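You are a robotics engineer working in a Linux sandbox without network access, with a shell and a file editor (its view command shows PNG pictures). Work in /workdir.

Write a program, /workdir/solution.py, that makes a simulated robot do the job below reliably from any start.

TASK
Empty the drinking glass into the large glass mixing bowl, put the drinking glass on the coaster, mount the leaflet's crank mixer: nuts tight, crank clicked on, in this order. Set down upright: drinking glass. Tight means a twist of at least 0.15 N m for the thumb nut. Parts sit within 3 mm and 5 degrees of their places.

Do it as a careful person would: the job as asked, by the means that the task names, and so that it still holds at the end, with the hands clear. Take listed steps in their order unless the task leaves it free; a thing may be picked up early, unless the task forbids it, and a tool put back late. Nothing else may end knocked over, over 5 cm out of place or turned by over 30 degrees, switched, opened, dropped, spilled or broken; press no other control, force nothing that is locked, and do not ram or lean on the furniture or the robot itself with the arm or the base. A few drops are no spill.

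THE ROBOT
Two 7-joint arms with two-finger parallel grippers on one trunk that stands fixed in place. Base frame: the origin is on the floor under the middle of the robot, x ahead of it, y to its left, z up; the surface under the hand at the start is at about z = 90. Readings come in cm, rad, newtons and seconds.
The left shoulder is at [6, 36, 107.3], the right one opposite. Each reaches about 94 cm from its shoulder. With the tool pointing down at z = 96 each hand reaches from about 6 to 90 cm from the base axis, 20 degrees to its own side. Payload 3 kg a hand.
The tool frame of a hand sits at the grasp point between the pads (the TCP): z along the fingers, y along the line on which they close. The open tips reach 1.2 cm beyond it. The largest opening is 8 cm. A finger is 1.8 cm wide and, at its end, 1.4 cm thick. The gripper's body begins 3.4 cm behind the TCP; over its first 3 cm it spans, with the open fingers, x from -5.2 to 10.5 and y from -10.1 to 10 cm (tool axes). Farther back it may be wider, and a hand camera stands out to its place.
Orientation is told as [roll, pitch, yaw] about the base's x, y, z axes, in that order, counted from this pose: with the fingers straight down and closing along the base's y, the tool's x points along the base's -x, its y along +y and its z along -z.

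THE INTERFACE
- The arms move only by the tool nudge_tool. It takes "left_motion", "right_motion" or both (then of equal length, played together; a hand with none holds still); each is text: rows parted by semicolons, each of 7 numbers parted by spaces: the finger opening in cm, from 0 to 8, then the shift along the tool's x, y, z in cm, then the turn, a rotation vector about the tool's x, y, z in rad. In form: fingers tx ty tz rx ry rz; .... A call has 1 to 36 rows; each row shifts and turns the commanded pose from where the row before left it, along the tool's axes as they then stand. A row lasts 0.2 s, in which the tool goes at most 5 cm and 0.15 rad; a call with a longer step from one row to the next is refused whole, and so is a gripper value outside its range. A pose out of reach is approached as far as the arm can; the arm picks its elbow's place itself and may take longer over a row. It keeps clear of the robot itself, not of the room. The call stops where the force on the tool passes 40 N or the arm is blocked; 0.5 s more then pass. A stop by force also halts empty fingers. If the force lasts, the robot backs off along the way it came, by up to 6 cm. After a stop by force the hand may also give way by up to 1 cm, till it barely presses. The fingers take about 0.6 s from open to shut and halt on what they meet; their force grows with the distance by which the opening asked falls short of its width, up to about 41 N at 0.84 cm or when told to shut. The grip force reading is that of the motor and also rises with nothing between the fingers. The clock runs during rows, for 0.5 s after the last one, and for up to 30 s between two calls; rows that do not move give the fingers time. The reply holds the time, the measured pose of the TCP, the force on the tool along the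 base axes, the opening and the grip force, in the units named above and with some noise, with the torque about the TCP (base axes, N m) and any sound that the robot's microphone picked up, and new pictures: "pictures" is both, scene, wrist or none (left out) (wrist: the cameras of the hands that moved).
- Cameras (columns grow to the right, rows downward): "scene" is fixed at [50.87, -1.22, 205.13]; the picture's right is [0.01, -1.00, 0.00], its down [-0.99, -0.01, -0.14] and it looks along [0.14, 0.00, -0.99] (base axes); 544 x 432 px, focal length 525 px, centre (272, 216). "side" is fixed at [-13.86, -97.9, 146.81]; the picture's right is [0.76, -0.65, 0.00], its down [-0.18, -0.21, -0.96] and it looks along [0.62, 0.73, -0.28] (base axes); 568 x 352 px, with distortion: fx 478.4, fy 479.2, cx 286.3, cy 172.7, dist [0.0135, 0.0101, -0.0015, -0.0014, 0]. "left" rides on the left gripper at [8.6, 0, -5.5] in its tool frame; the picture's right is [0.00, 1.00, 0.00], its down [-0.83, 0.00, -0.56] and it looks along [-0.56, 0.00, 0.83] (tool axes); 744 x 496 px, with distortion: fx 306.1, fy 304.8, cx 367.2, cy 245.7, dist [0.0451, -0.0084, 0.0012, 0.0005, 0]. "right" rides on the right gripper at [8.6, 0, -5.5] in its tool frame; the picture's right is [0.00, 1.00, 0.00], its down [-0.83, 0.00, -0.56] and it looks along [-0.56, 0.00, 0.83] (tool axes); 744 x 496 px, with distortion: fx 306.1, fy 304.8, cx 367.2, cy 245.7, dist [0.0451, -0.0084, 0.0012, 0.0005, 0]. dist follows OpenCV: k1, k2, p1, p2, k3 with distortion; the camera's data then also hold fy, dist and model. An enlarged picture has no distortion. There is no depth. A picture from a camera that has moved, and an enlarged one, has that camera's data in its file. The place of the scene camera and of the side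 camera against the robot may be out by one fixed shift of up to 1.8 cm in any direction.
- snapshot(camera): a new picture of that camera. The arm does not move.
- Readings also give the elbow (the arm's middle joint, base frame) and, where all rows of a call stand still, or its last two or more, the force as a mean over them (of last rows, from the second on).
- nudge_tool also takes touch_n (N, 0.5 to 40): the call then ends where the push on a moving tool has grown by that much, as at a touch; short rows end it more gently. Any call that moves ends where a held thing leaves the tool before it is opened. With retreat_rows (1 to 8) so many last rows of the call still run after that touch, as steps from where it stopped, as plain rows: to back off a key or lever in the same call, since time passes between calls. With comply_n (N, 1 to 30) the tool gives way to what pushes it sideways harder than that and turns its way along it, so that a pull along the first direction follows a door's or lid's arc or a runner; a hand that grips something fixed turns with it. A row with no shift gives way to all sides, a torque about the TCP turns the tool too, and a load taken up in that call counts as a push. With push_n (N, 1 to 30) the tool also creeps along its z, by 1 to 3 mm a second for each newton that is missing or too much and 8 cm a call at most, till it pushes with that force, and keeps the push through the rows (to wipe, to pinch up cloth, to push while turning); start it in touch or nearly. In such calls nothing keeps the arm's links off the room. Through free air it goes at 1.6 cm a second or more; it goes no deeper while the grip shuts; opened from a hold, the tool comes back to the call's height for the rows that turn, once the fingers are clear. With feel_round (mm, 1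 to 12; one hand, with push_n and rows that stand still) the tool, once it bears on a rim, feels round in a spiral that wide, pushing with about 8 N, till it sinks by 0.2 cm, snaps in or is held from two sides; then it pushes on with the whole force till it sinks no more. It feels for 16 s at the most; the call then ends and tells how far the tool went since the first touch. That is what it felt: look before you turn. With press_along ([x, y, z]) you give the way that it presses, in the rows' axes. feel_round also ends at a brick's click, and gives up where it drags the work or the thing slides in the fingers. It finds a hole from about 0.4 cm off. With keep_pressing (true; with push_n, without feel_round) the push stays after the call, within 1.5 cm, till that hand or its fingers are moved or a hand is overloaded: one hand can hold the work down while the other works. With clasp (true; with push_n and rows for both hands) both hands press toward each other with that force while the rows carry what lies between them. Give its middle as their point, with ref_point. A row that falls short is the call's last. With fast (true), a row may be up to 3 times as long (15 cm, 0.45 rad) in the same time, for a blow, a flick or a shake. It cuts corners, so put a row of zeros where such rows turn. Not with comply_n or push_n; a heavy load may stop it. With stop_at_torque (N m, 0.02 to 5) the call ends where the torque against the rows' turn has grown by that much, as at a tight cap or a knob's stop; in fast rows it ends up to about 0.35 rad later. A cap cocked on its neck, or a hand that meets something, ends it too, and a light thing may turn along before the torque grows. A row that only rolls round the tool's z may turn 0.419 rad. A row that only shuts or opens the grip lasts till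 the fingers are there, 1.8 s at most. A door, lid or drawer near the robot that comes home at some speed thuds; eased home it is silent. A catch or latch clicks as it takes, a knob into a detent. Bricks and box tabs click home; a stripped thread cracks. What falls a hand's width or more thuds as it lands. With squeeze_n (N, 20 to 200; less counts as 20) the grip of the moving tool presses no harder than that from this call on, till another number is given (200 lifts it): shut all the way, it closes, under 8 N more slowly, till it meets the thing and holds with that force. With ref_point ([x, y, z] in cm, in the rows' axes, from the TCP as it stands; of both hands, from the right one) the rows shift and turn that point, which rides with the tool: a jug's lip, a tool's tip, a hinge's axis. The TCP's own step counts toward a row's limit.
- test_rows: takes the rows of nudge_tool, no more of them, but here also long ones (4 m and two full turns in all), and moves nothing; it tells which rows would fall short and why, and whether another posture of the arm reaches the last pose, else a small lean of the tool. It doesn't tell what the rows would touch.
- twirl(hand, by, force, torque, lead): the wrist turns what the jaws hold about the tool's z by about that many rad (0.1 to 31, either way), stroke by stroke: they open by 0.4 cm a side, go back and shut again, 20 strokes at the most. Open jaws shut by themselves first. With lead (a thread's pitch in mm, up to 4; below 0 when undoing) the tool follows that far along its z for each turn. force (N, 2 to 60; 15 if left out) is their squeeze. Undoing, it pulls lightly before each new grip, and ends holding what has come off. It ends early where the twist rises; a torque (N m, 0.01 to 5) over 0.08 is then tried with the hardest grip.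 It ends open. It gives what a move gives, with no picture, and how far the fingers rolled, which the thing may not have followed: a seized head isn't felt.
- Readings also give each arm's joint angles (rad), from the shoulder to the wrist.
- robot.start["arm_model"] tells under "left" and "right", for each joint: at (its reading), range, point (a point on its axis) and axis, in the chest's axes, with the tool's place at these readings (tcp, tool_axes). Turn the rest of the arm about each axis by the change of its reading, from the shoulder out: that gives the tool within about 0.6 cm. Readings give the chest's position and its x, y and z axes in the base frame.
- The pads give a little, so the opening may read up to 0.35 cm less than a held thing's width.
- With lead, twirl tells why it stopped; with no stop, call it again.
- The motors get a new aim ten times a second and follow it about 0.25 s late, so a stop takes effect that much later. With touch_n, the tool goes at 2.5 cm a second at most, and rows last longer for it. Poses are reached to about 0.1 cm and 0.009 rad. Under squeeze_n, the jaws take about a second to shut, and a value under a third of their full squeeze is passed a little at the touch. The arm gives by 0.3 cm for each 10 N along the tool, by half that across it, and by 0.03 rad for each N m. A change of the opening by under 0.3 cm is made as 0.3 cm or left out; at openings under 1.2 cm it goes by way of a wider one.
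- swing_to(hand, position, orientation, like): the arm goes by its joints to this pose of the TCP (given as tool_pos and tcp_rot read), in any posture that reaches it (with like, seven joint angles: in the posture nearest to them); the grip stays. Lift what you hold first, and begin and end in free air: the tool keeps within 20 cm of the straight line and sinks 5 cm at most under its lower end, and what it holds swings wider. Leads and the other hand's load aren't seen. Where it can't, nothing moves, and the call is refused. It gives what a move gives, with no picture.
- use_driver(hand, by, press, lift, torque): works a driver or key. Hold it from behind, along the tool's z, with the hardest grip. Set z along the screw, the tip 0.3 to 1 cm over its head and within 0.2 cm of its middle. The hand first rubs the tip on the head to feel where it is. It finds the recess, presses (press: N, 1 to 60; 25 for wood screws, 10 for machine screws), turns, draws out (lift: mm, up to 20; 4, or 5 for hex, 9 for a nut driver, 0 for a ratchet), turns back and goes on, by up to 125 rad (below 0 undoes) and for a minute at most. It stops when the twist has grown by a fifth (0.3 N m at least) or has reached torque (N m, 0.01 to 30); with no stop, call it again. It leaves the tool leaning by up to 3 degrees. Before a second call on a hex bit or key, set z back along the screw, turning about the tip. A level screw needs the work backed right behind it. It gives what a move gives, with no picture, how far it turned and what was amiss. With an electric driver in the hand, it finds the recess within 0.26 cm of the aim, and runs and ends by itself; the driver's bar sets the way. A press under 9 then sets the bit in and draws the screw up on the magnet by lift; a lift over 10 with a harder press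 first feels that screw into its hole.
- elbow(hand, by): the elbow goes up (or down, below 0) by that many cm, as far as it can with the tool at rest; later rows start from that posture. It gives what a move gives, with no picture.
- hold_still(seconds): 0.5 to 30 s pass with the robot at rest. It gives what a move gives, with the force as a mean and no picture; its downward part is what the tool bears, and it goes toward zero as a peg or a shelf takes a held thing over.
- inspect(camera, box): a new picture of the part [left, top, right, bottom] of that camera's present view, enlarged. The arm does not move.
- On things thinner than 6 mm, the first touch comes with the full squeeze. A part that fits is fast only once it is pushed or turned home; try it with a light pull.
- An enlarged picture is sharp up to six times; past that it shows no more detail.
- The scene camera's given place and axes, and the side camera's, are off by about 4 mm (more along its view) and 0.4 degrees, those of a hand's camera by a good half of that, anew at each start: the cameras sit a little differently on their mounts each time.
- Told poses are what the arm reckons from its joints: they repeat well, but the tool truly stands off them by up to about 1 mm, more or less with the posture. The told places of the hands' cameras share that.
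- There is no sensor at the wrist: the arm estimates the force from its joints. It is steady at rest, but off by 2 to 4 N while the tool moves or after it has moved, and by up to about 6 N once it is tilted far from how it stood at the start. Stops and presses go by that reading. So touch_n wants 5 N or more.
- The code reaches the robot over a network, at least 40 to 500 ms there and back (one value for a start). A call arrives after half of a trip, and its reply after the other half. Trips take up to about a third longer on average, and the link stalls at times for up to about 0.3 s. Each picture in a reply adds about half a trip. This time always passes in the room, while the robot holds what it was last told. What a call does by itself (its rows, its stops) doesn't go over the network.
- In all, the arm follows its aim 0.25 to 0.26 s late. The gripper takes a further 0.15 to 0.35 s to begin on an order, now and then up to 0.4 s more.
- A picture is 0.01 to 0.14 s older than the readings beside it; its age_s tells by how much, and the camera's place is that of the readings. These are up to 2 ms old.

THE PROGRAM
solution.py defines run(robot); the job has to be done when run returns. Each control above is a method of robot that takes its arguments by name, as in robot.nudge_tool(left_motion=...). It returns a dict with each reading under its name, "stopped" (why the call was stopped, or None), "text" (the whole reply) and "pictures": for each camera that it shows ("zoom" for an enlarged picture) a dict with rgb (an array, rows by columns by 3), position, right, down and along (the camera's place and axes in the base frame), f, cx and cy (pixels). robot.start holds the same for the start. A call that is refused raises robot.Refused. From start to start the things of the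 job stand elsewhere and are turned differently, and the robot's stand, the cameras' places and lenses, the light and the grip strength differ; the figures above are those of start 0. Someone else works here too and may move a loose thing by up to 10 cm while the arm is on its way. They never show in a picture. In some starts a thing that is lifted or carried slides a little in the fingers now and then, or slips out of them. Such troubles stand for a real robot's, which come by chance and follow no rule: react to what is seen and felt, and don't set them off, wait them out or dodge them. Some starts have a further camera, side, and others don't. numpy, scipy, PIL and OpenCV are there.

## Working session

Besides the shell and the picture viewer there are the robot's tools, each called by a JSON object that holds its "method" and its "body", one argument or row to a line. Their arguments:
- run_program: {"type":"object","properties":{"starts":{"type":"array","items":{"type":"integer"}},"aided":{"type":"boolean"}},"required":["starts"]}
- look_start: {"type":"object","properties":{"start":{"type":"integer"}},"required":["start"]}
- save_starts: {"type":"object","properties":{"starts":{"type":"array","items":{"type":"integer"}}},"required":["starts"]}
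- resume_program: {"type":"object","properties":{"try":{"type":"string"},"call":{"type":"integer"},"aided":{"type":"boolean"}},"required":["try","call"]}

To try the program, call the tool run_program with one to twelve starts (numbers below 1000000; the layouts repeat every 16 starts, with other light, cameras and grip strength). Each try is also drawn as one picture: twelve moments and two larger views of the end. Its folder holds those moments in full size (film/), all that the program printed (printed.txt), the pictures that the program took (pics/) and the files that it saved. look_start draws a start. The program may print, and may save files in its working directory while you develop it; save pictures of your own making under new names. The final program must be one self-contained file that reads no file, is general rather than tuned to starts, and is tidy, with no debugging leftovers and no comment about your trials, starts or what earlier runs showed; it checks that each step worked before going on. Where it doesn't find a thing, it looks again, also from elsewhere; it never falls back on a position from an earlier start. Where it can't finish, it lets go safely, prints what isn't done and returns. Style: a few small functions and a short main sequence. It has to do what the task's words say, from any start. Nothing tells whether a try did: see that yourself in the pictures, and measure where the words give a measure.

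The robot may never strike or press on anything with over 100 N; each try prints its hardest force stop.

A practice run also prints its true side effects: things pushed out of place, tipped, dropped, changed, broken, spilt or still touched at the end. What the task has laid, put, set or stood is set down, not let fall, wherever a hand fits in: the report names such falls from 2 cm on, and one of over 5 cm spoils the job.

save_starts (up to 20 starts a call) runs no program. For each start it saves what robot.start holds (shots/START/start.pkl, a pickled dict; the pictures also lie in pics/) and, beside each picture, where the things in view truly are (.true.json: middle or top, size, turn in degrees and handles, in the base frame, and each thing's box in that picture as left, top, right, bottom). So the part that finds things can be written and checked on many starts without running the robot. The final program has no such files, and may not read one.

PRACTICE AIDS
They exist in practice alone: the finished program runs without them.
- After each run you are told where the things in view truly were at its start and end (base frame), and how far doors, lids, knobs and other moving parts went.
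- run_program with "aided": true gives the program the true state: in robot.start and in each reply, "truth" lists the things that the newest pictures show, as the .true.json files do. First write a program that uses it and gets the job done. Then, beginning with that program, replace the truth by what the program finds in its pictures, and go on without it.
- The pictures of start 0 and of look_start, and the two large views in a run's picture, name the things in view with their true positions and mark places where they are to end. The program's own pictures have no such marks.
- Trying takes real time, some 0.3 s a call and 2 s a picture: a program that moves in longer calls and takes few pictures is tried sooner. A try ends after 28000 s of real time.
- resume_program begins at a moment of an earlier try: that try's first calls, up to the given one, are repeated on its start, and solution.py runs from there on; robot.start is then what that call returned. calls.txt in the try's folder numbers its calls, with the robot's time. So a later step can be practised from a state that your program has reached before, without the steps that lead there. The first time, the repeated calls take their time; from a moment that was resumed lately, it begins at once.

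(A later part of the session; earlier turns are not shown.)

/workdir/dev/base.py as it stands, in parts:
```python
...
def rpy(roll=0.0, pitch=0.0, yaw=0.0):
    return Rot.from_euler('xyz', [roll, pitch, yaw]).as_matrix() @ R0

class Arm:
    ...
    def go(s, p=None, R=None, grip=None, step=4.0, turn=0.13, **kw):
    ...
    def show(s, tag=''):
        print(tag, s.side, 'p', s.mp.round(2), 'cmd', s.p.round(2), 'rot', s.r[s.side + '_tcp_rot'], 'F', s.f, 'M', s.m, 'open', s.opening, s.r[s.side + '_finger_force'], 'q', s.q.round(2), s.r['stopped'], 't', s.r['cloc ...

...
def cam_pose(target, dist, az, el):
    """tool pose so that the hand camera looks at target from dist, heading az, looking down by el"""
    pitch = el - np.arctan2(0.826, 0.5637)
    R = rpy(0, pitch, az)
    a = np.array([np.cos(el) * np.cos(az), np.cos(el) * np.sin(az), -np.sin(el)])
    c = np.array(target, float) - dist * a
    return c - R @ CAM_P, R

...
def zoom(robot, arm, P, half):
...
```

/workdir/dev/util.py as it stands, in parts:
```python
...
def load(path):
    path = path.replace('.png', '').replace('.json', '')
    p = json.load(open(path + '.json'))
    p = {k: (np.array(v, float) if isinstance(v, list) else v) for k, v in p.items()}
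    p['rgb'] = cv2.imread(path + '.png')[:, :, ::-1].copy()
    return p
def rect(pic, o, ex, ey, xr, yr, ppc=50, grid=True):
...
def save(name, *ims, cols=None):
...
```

View /workdir/pics/a.png

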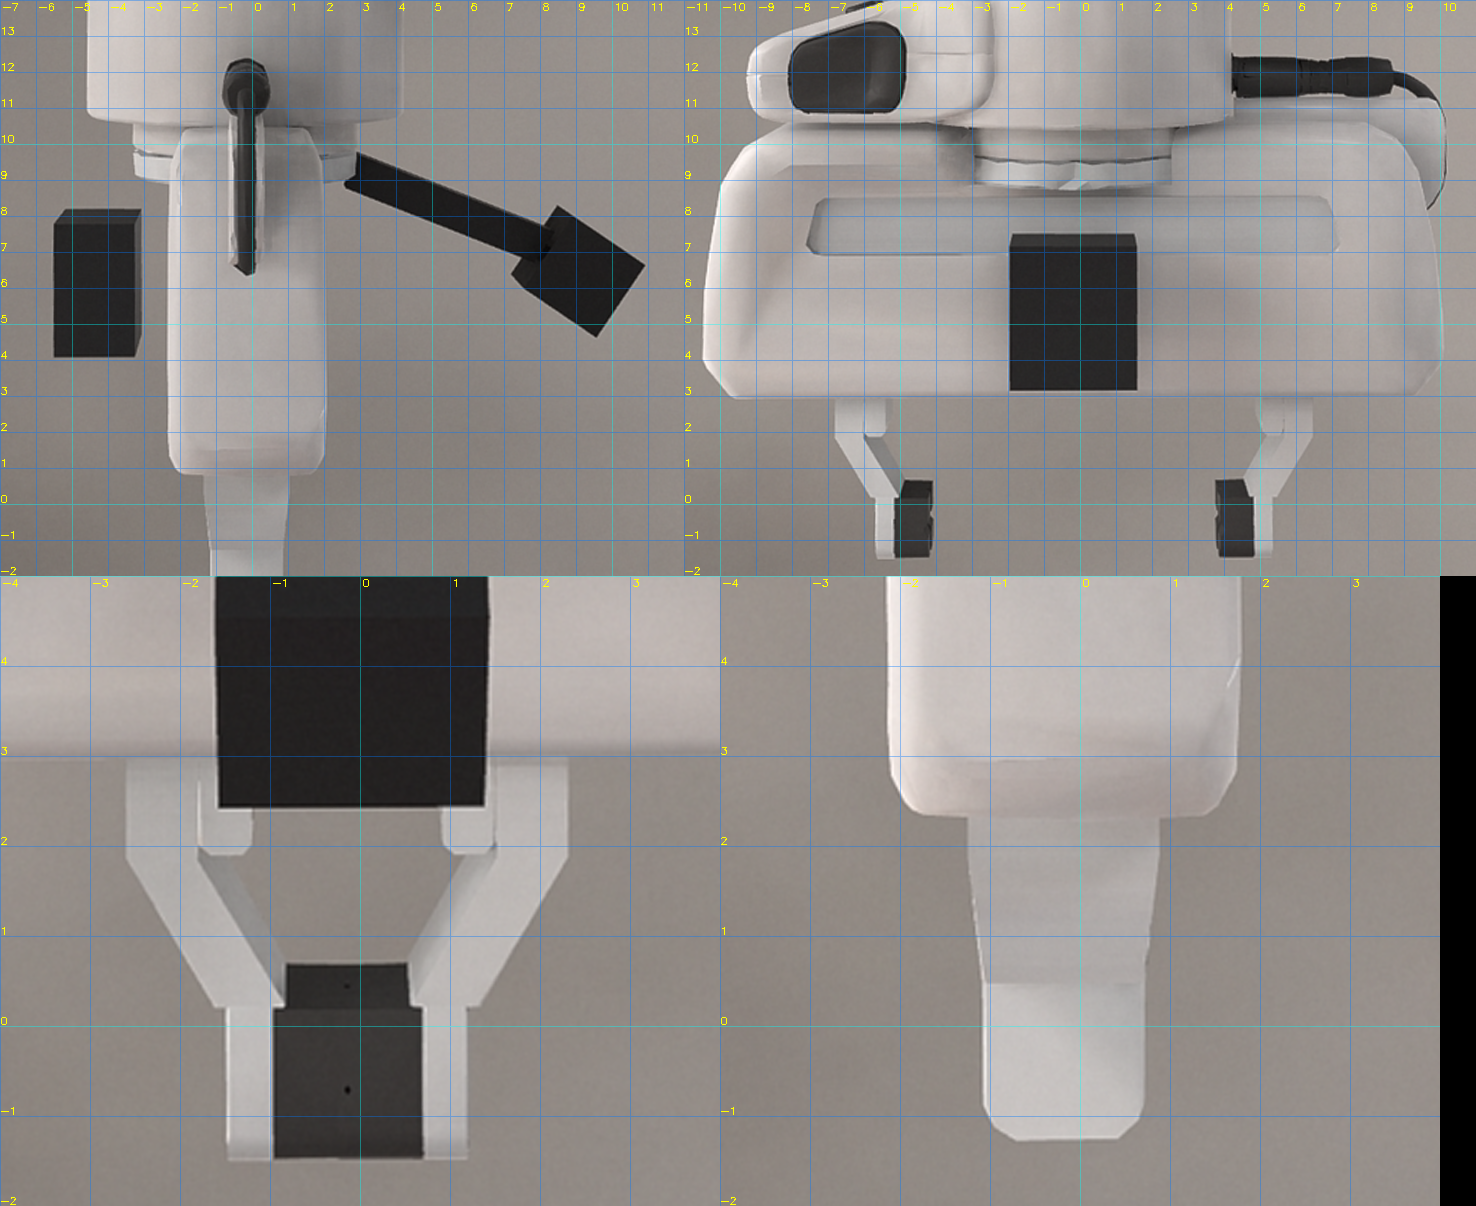

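```bash
cd /workdir/dev; python3 - <<'E'
from util import *
d='../runs/003_start12/pics/'
a=rect(load(d+'041_zoom'),[59,36.5,93.2],[1,0,0],[0,1,0],(-13,13),(-5,5),56)
b=rect(load(d+'046_zoom'),[59,36.5,90.8],[1,0,0],[0,0,1],(-13,13),(-3,7),56)
u=np.array([np.cos(np.radians(18)),np.sin(np.radians(18)),0]);v=np.array([-u[1],u[0],0])
c=rect(load(d+'051_zoom'),[56,22.7,91.2],u,v,(-13,13),(-3,3),56)
save('a',a,b,c,cols=1)
a=rect(load(d+'060_zoom'),[72.3,24.8,90.8],[1,0,0],[0,0,1],(-7,7),(0,14),56)
p=load(d+'030_zoom');w=p['right']*[1,1,0];w/=np.linalg.norm(w)
b=rect(p,[69.5,-13.2,90],w,[0,0,1],(-6,6),(-2,12),56)
c=rect(load(d+'055_zoom'),[56,22.7,90.8],u,[0,0,1],(-10,10),(-2,7),56)
save('b',a,b,c,cols=2)
E
```

```text
(no output)
```

View /workdir/pics/a.png

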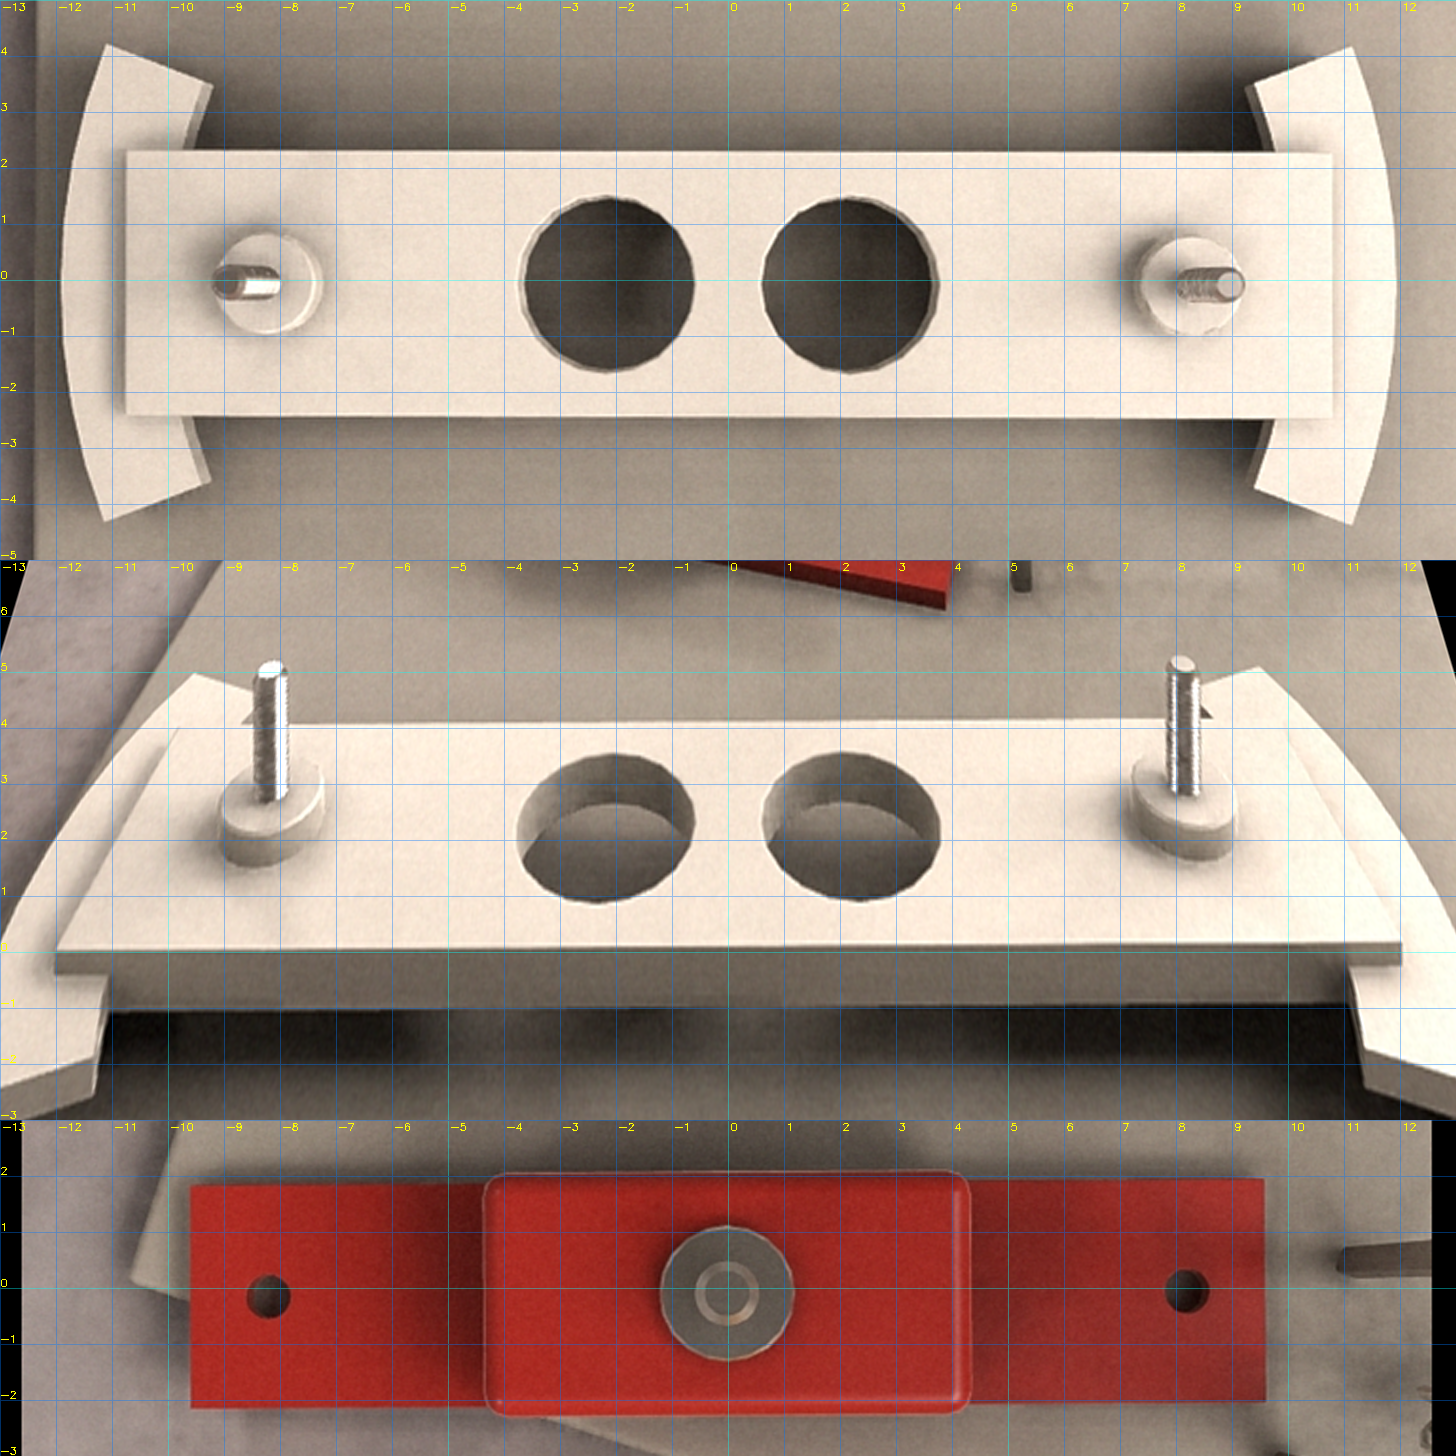

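View /workdir/pics/b.png

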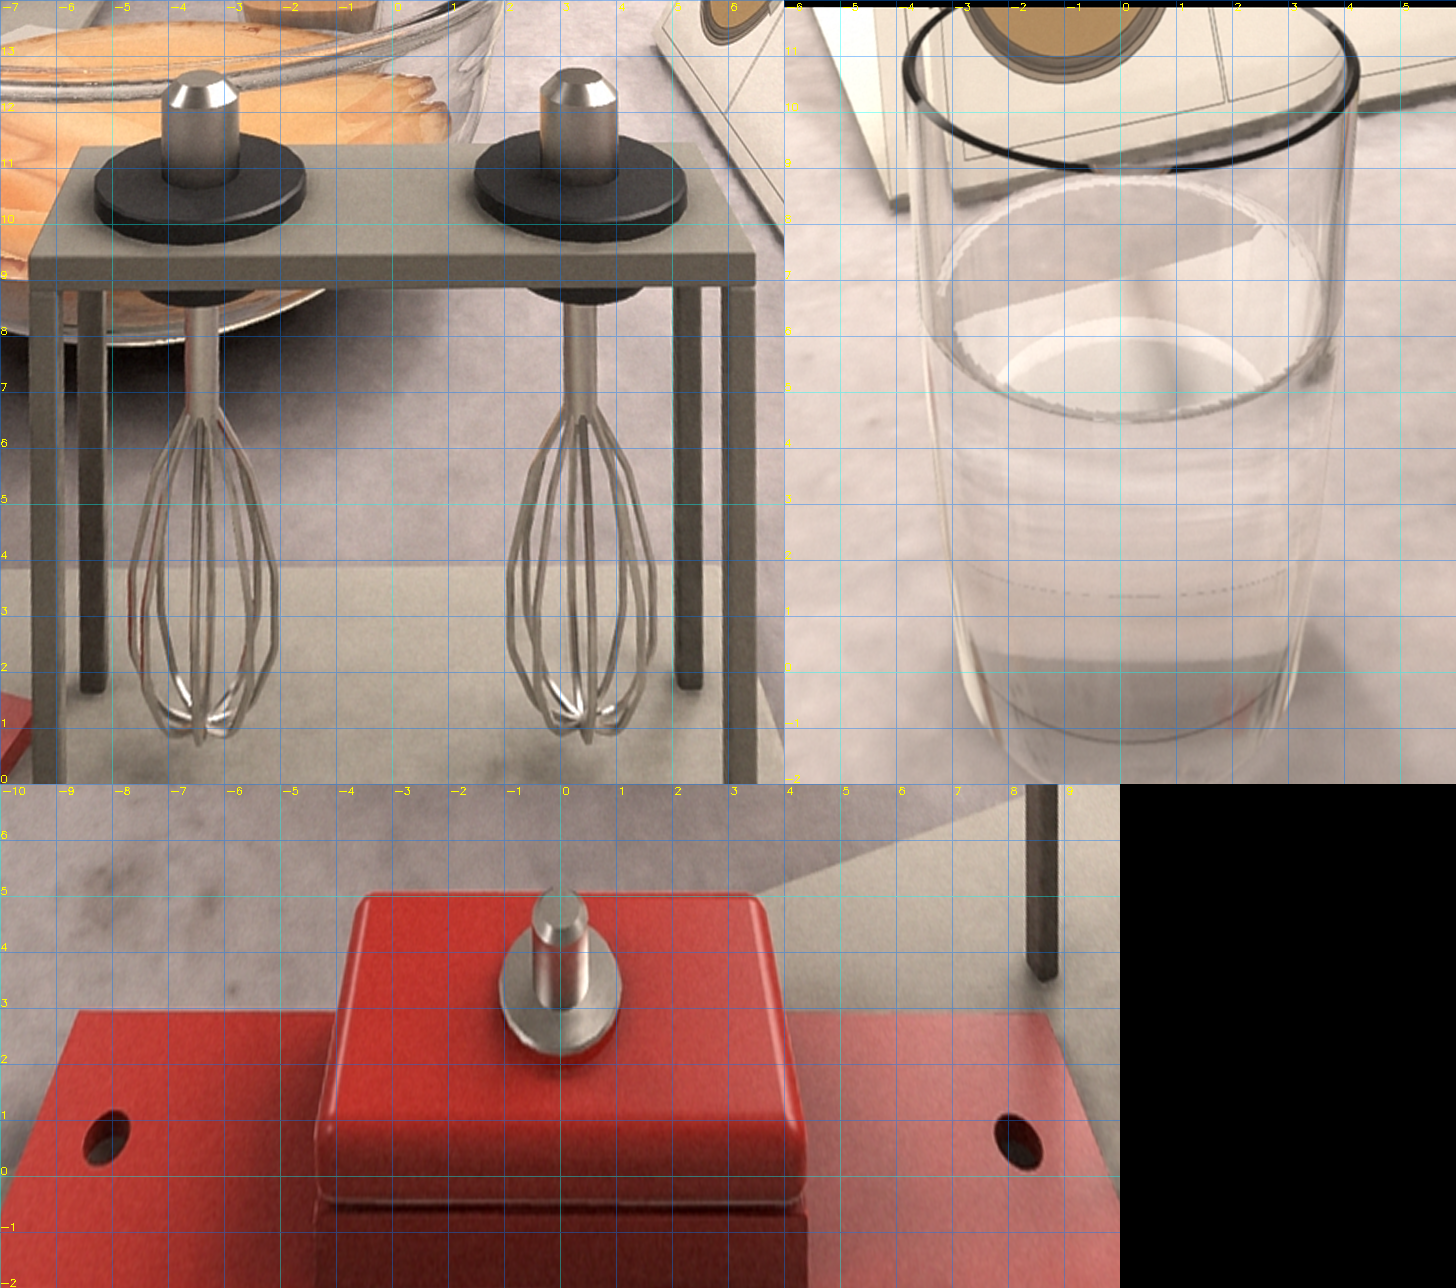

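```bash
cd /workdir/dev && cat >> base.py <<'E'

def rot(v):
    return cv2.Rodrigues(np.array(v, float))[0]
def rotvec(R):
    return Rot.from_matrix(R).as_rotvec()

class Kin:
    def __init__(s, start, side):
        m = start['arm_model'][side]
        s.at, s.lim = np.array(m['at']), np.array(m['range'])
        s.pt = np.array(m['point']) + start['chest position']
        s.ax = np.array(m['axis']); s.ax /= np.linalg.norm(s.ax, axis=1)[:, None]
        s.tcp = np.array(m['tcp']) + start['chest position']
        s.R = np.array(m['tool_axes']).T
    def fk(s, q):
        R, t, pts, axs = np.eye(3), np.zeros(3), [], []
        for p, a, d in zip(s.pt, s.ax, q - s.at):
            pts.append(R @ p + t); axs.append(R @ a)
            Q = rot(a * d)
            t = t + R @ (p - Q @ p); R = R @ Q
        return R @ s.tcp + t, R @ s.R, np.array(pts), np.array(axs)
    def ik(s, p, R, q, its=30):
        q = q.copy()
        for _ in range(its):
            P, Q, pts, axs = s.fk(q)
            e = np.r_[(p - P) / 30, cv2.Rodrigues(R @ Q.T)[0].ravel()]
            n = np.linalg.norm(e)
            if n < 2e-3: return q, True
            J = np.vstack([np.cross(axs, P - pts).T / 30, axs.T])
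            room = np.minimum(q - s.lim[:, 0], s.lim[:, 1] - q)
            w = np.clip(room / 0.5, 0.05, 1)
            dq = w * (J.T @ np.linalg.solve((J * w) @ J.T + 1e-3 * np.eye(6), e * min(1, 0.4 / n)))
            q = np.clip(q + dq, s.lim[:, 0] + 0.05, s.lim[:, 1] - 0.05)
        return q, False
    def follow(s, q, p, R):
        P, Q = s.fk(q)[:2]
        rv = rotvec(R @ Q.T)
        n = int(max(np.linalg.norm(p - P) / 10, np.linalg.norm(rv) / 0.35)) + 1
        for i in range(1, n + 1):
            q, ok = s.ik(P + (p - P) * i / n, rot(rv * i / n) @ Q, q)
            if not ok: break
        return q, ok
E
python3 - <<'E'
from util import *
import time
s=pickle.load(open('../shots/12/start.pkl','rb'))
K={h:Kin(s,h) for h in('left','right')}
import re
q={h:K[h].at for h in K}
for l in open('../runs/003_start12/printed.txt'):
    m=re.match(r' (\w+) p \[(.*?)\] cmd .* rot \[(.*?)\] .* q \[(.*?)\]',l)
    if not m: continue
    h=m[1];p=np.array(m[2].split(),float);R=rpy(*eval(m[3]));qq=np.array(m[4].split(),float)
    P,Q,_,_=K[h].fk(qq)
    t=time.time();q[h],ok=K[h].follow(q[h],p,R)
    print(h,P-p,rotvec(R@Q.T),qq,q[h],ok,round(time.time()-t,3))
E
```

```text
right [-0.056 -0.003 -0.351] [ 0.004 -0.003 -0.003] [ 0.3   0.37  0.44  1.48 -0.39  1.12  0.83] [ 0.266  0.373  0.482  1.475 -0.406  1.126  0.841] True 0.004
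right [0.141 0.249 0.328] [-0.002  0.013 -0.007] [-0.03  0.32  0.33  1.62  0.07  1.78  0.3 ] [-0.132  0.336  0.444  1.626  0.045  1.782  0.328] True 0.002
right [-0.156 -0.137 -0.063] [ 0.006 -0.003 -0.001] [-0.01 -0.54  0.43  2.66  0.2   0.82  0.25] [-0.086 -0.557  0.505  2.655  0.266  0.825  0.204] True 0.002
right [ 0.086 -0.161  0.049] [0.001 0.003 0.006] [ 0.23 -0.29 -0.11  2.45  0.18  0.93 -1.37] [ 0.128 -0.288 -0.009  2.449  0.217  0.938 -1.401] True 0.003
right [-0.022 -0.399 -0.066] [ 0.001 -0.002  0.005] [ 0.1  -0.25  0.23  2.38  0.1   0.65 -0.08] [ 0.017 -0.253  0.317  2.375  0.135  0.651 -0.102] True 0.003
right [ 0.113 -0.203 -0.402] [ 0.    -0.012  0.007] [ 0.2  -0.48  0.5   2.33  0.14  0.91  0.28] [ 0.151 -0.499  0.545  2.326  0.171  0.911  0.253] True 0.002
left [-0.111  0.285 -0.411] [-0.    -0.008 -0.009] [ 0.25 -0.01  0.01  1.96 -0.58  1.41 -1.14] [ 0.17  -0.014  0.095  1.956 -0.582  1.408 -1.144] True 0.003
left [ 0.133  0.086 -0.154] [-0.003 -0.001 -0.001] [-0.01  0.04 -0.33  1.96  0.28  1.25 -2.01] [-0.08   0.032 -0.259  1.965  0.278  1.251 -2.008] True 0.002
left [0.068 0.481 0.078] [-0.002 -0.001 -0.004] [ 0.36  0.2   0.13  1.64 -0.43  1.75 -0.74] [ 0.32   0.204  0.184  1.638 -0.435  1.752 -0.729] True 0.003
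left [0.089 0.005 0.036] [ 0.003 -0.002 -0.003] [ 0.24 -0.29 -0.18  2.28  0.05  1.11 -1.21] [ 0.09  -0.289 -0.04   2.284  0.092  1.11  -1.246] True 0.002
left [0.038 0.009 0.16 ] [-0.     0.004  0.006] [ 0.05  0.4  -0.31  1.44  0.56  1.46 -1.92] [-0.012  0.391 -0.229  1.449  0.53   1.445 -1.899] True 0.002
left [-0.038 -0.218 -0.109] [-0.003 -0.002  0.003] [ 0.64  0.6  -0.39  1.04 -0.36  1.72 -1.3 ] [ 0.564  0.582 -0.268  1.042 -0.422  1.73  -1.272] True 0.003
left [ 0.024 -0.004  0.013] [ 0.    -0.    -0.002] [ 0.4  -0.72 -0.46  2.84 -0.5   0.65  0.34] [ 0.302 -0.697 -0.356  2.85  -0.386  0.62   0.257] True 0.004
```

```bash
cd /workdir && cat > dev/t1.py <<'E'
def run(robot):
    import json
    A = {h: Arm(robot, h) for h in ('left', 'right')}
    K = {h: Kin(robot.start, h) for h in A}
    D = np.radians
    T = {}
    def note(r):
        for t in r.get('truth', []):
            T[(t['name'], tuple(t.get('centre', t.get('top'))))] = t
    note(robot.start)
    sg = {'left': 1, 'right': -1}
    for h in A: A[h].go([35, 45 * sg[h], 130], rpy())
    note(robot.snapshot(camera='scene'))
    def view(h, P, d, el, az0):
        a = A[h]
        for daz in (0, 30, -30, 60, -60, 90, -90, 120, -120):
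            p, R = cam_pose(P, d, D(az0 + daz), D(el))
            q, ok = K[h].follow(a.q, p, R)
            if ok and p[2] > 108:
                a.go([*a.p[:2], max(a.p[2], p[2])]); a.go([*p[:2], a.p[2]], R); a.go(p, R)
                return True
        print('no view', P, el)
    for h in A:
        for p, R in [([52, 34 * sg[h], 128], rpy(0, .3, 0)), ([68, 30 * sg[h], 124], rpy(0, .15, 0)), ([68, 8 * sg[h], 124], rpy(0, .15, 0)), ([50, 8 * sg[h], 128], rpy(0, .3, 0))]:
            A[h].go(p, R); A[h].show()
            note(robot.snapshot(camera=h))
        for (n, c), t in sorted(T.items()):
            if (h == 'left' and n in ('beater', 'mixer bridge', 'gearbox')) or (h == 'right' and n in ('crank', 'drinking glass', 'large glass mixing bowl')):
                big = n in ('mixer bridge', 'gearbox', 'large glass mixing bowl')
                for el, az in ((75, -30 * sg[h]), (60, -90 * sg[h]))[:1 if big else 2]:
                    if view(h, c, 32, el, az):
                        zoom(robot, A[h], c, 20 if big else 13)
        A[h].go([*A[h].p[:2], 122]); A[h].go([35, 45 * sg[h], 130], rpy())
    json.dump(list(T.values()), open('truth.json', 'w'))
E
cat dev/base.py dev/t1.py > solution.py
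```

```text
(no output)
```

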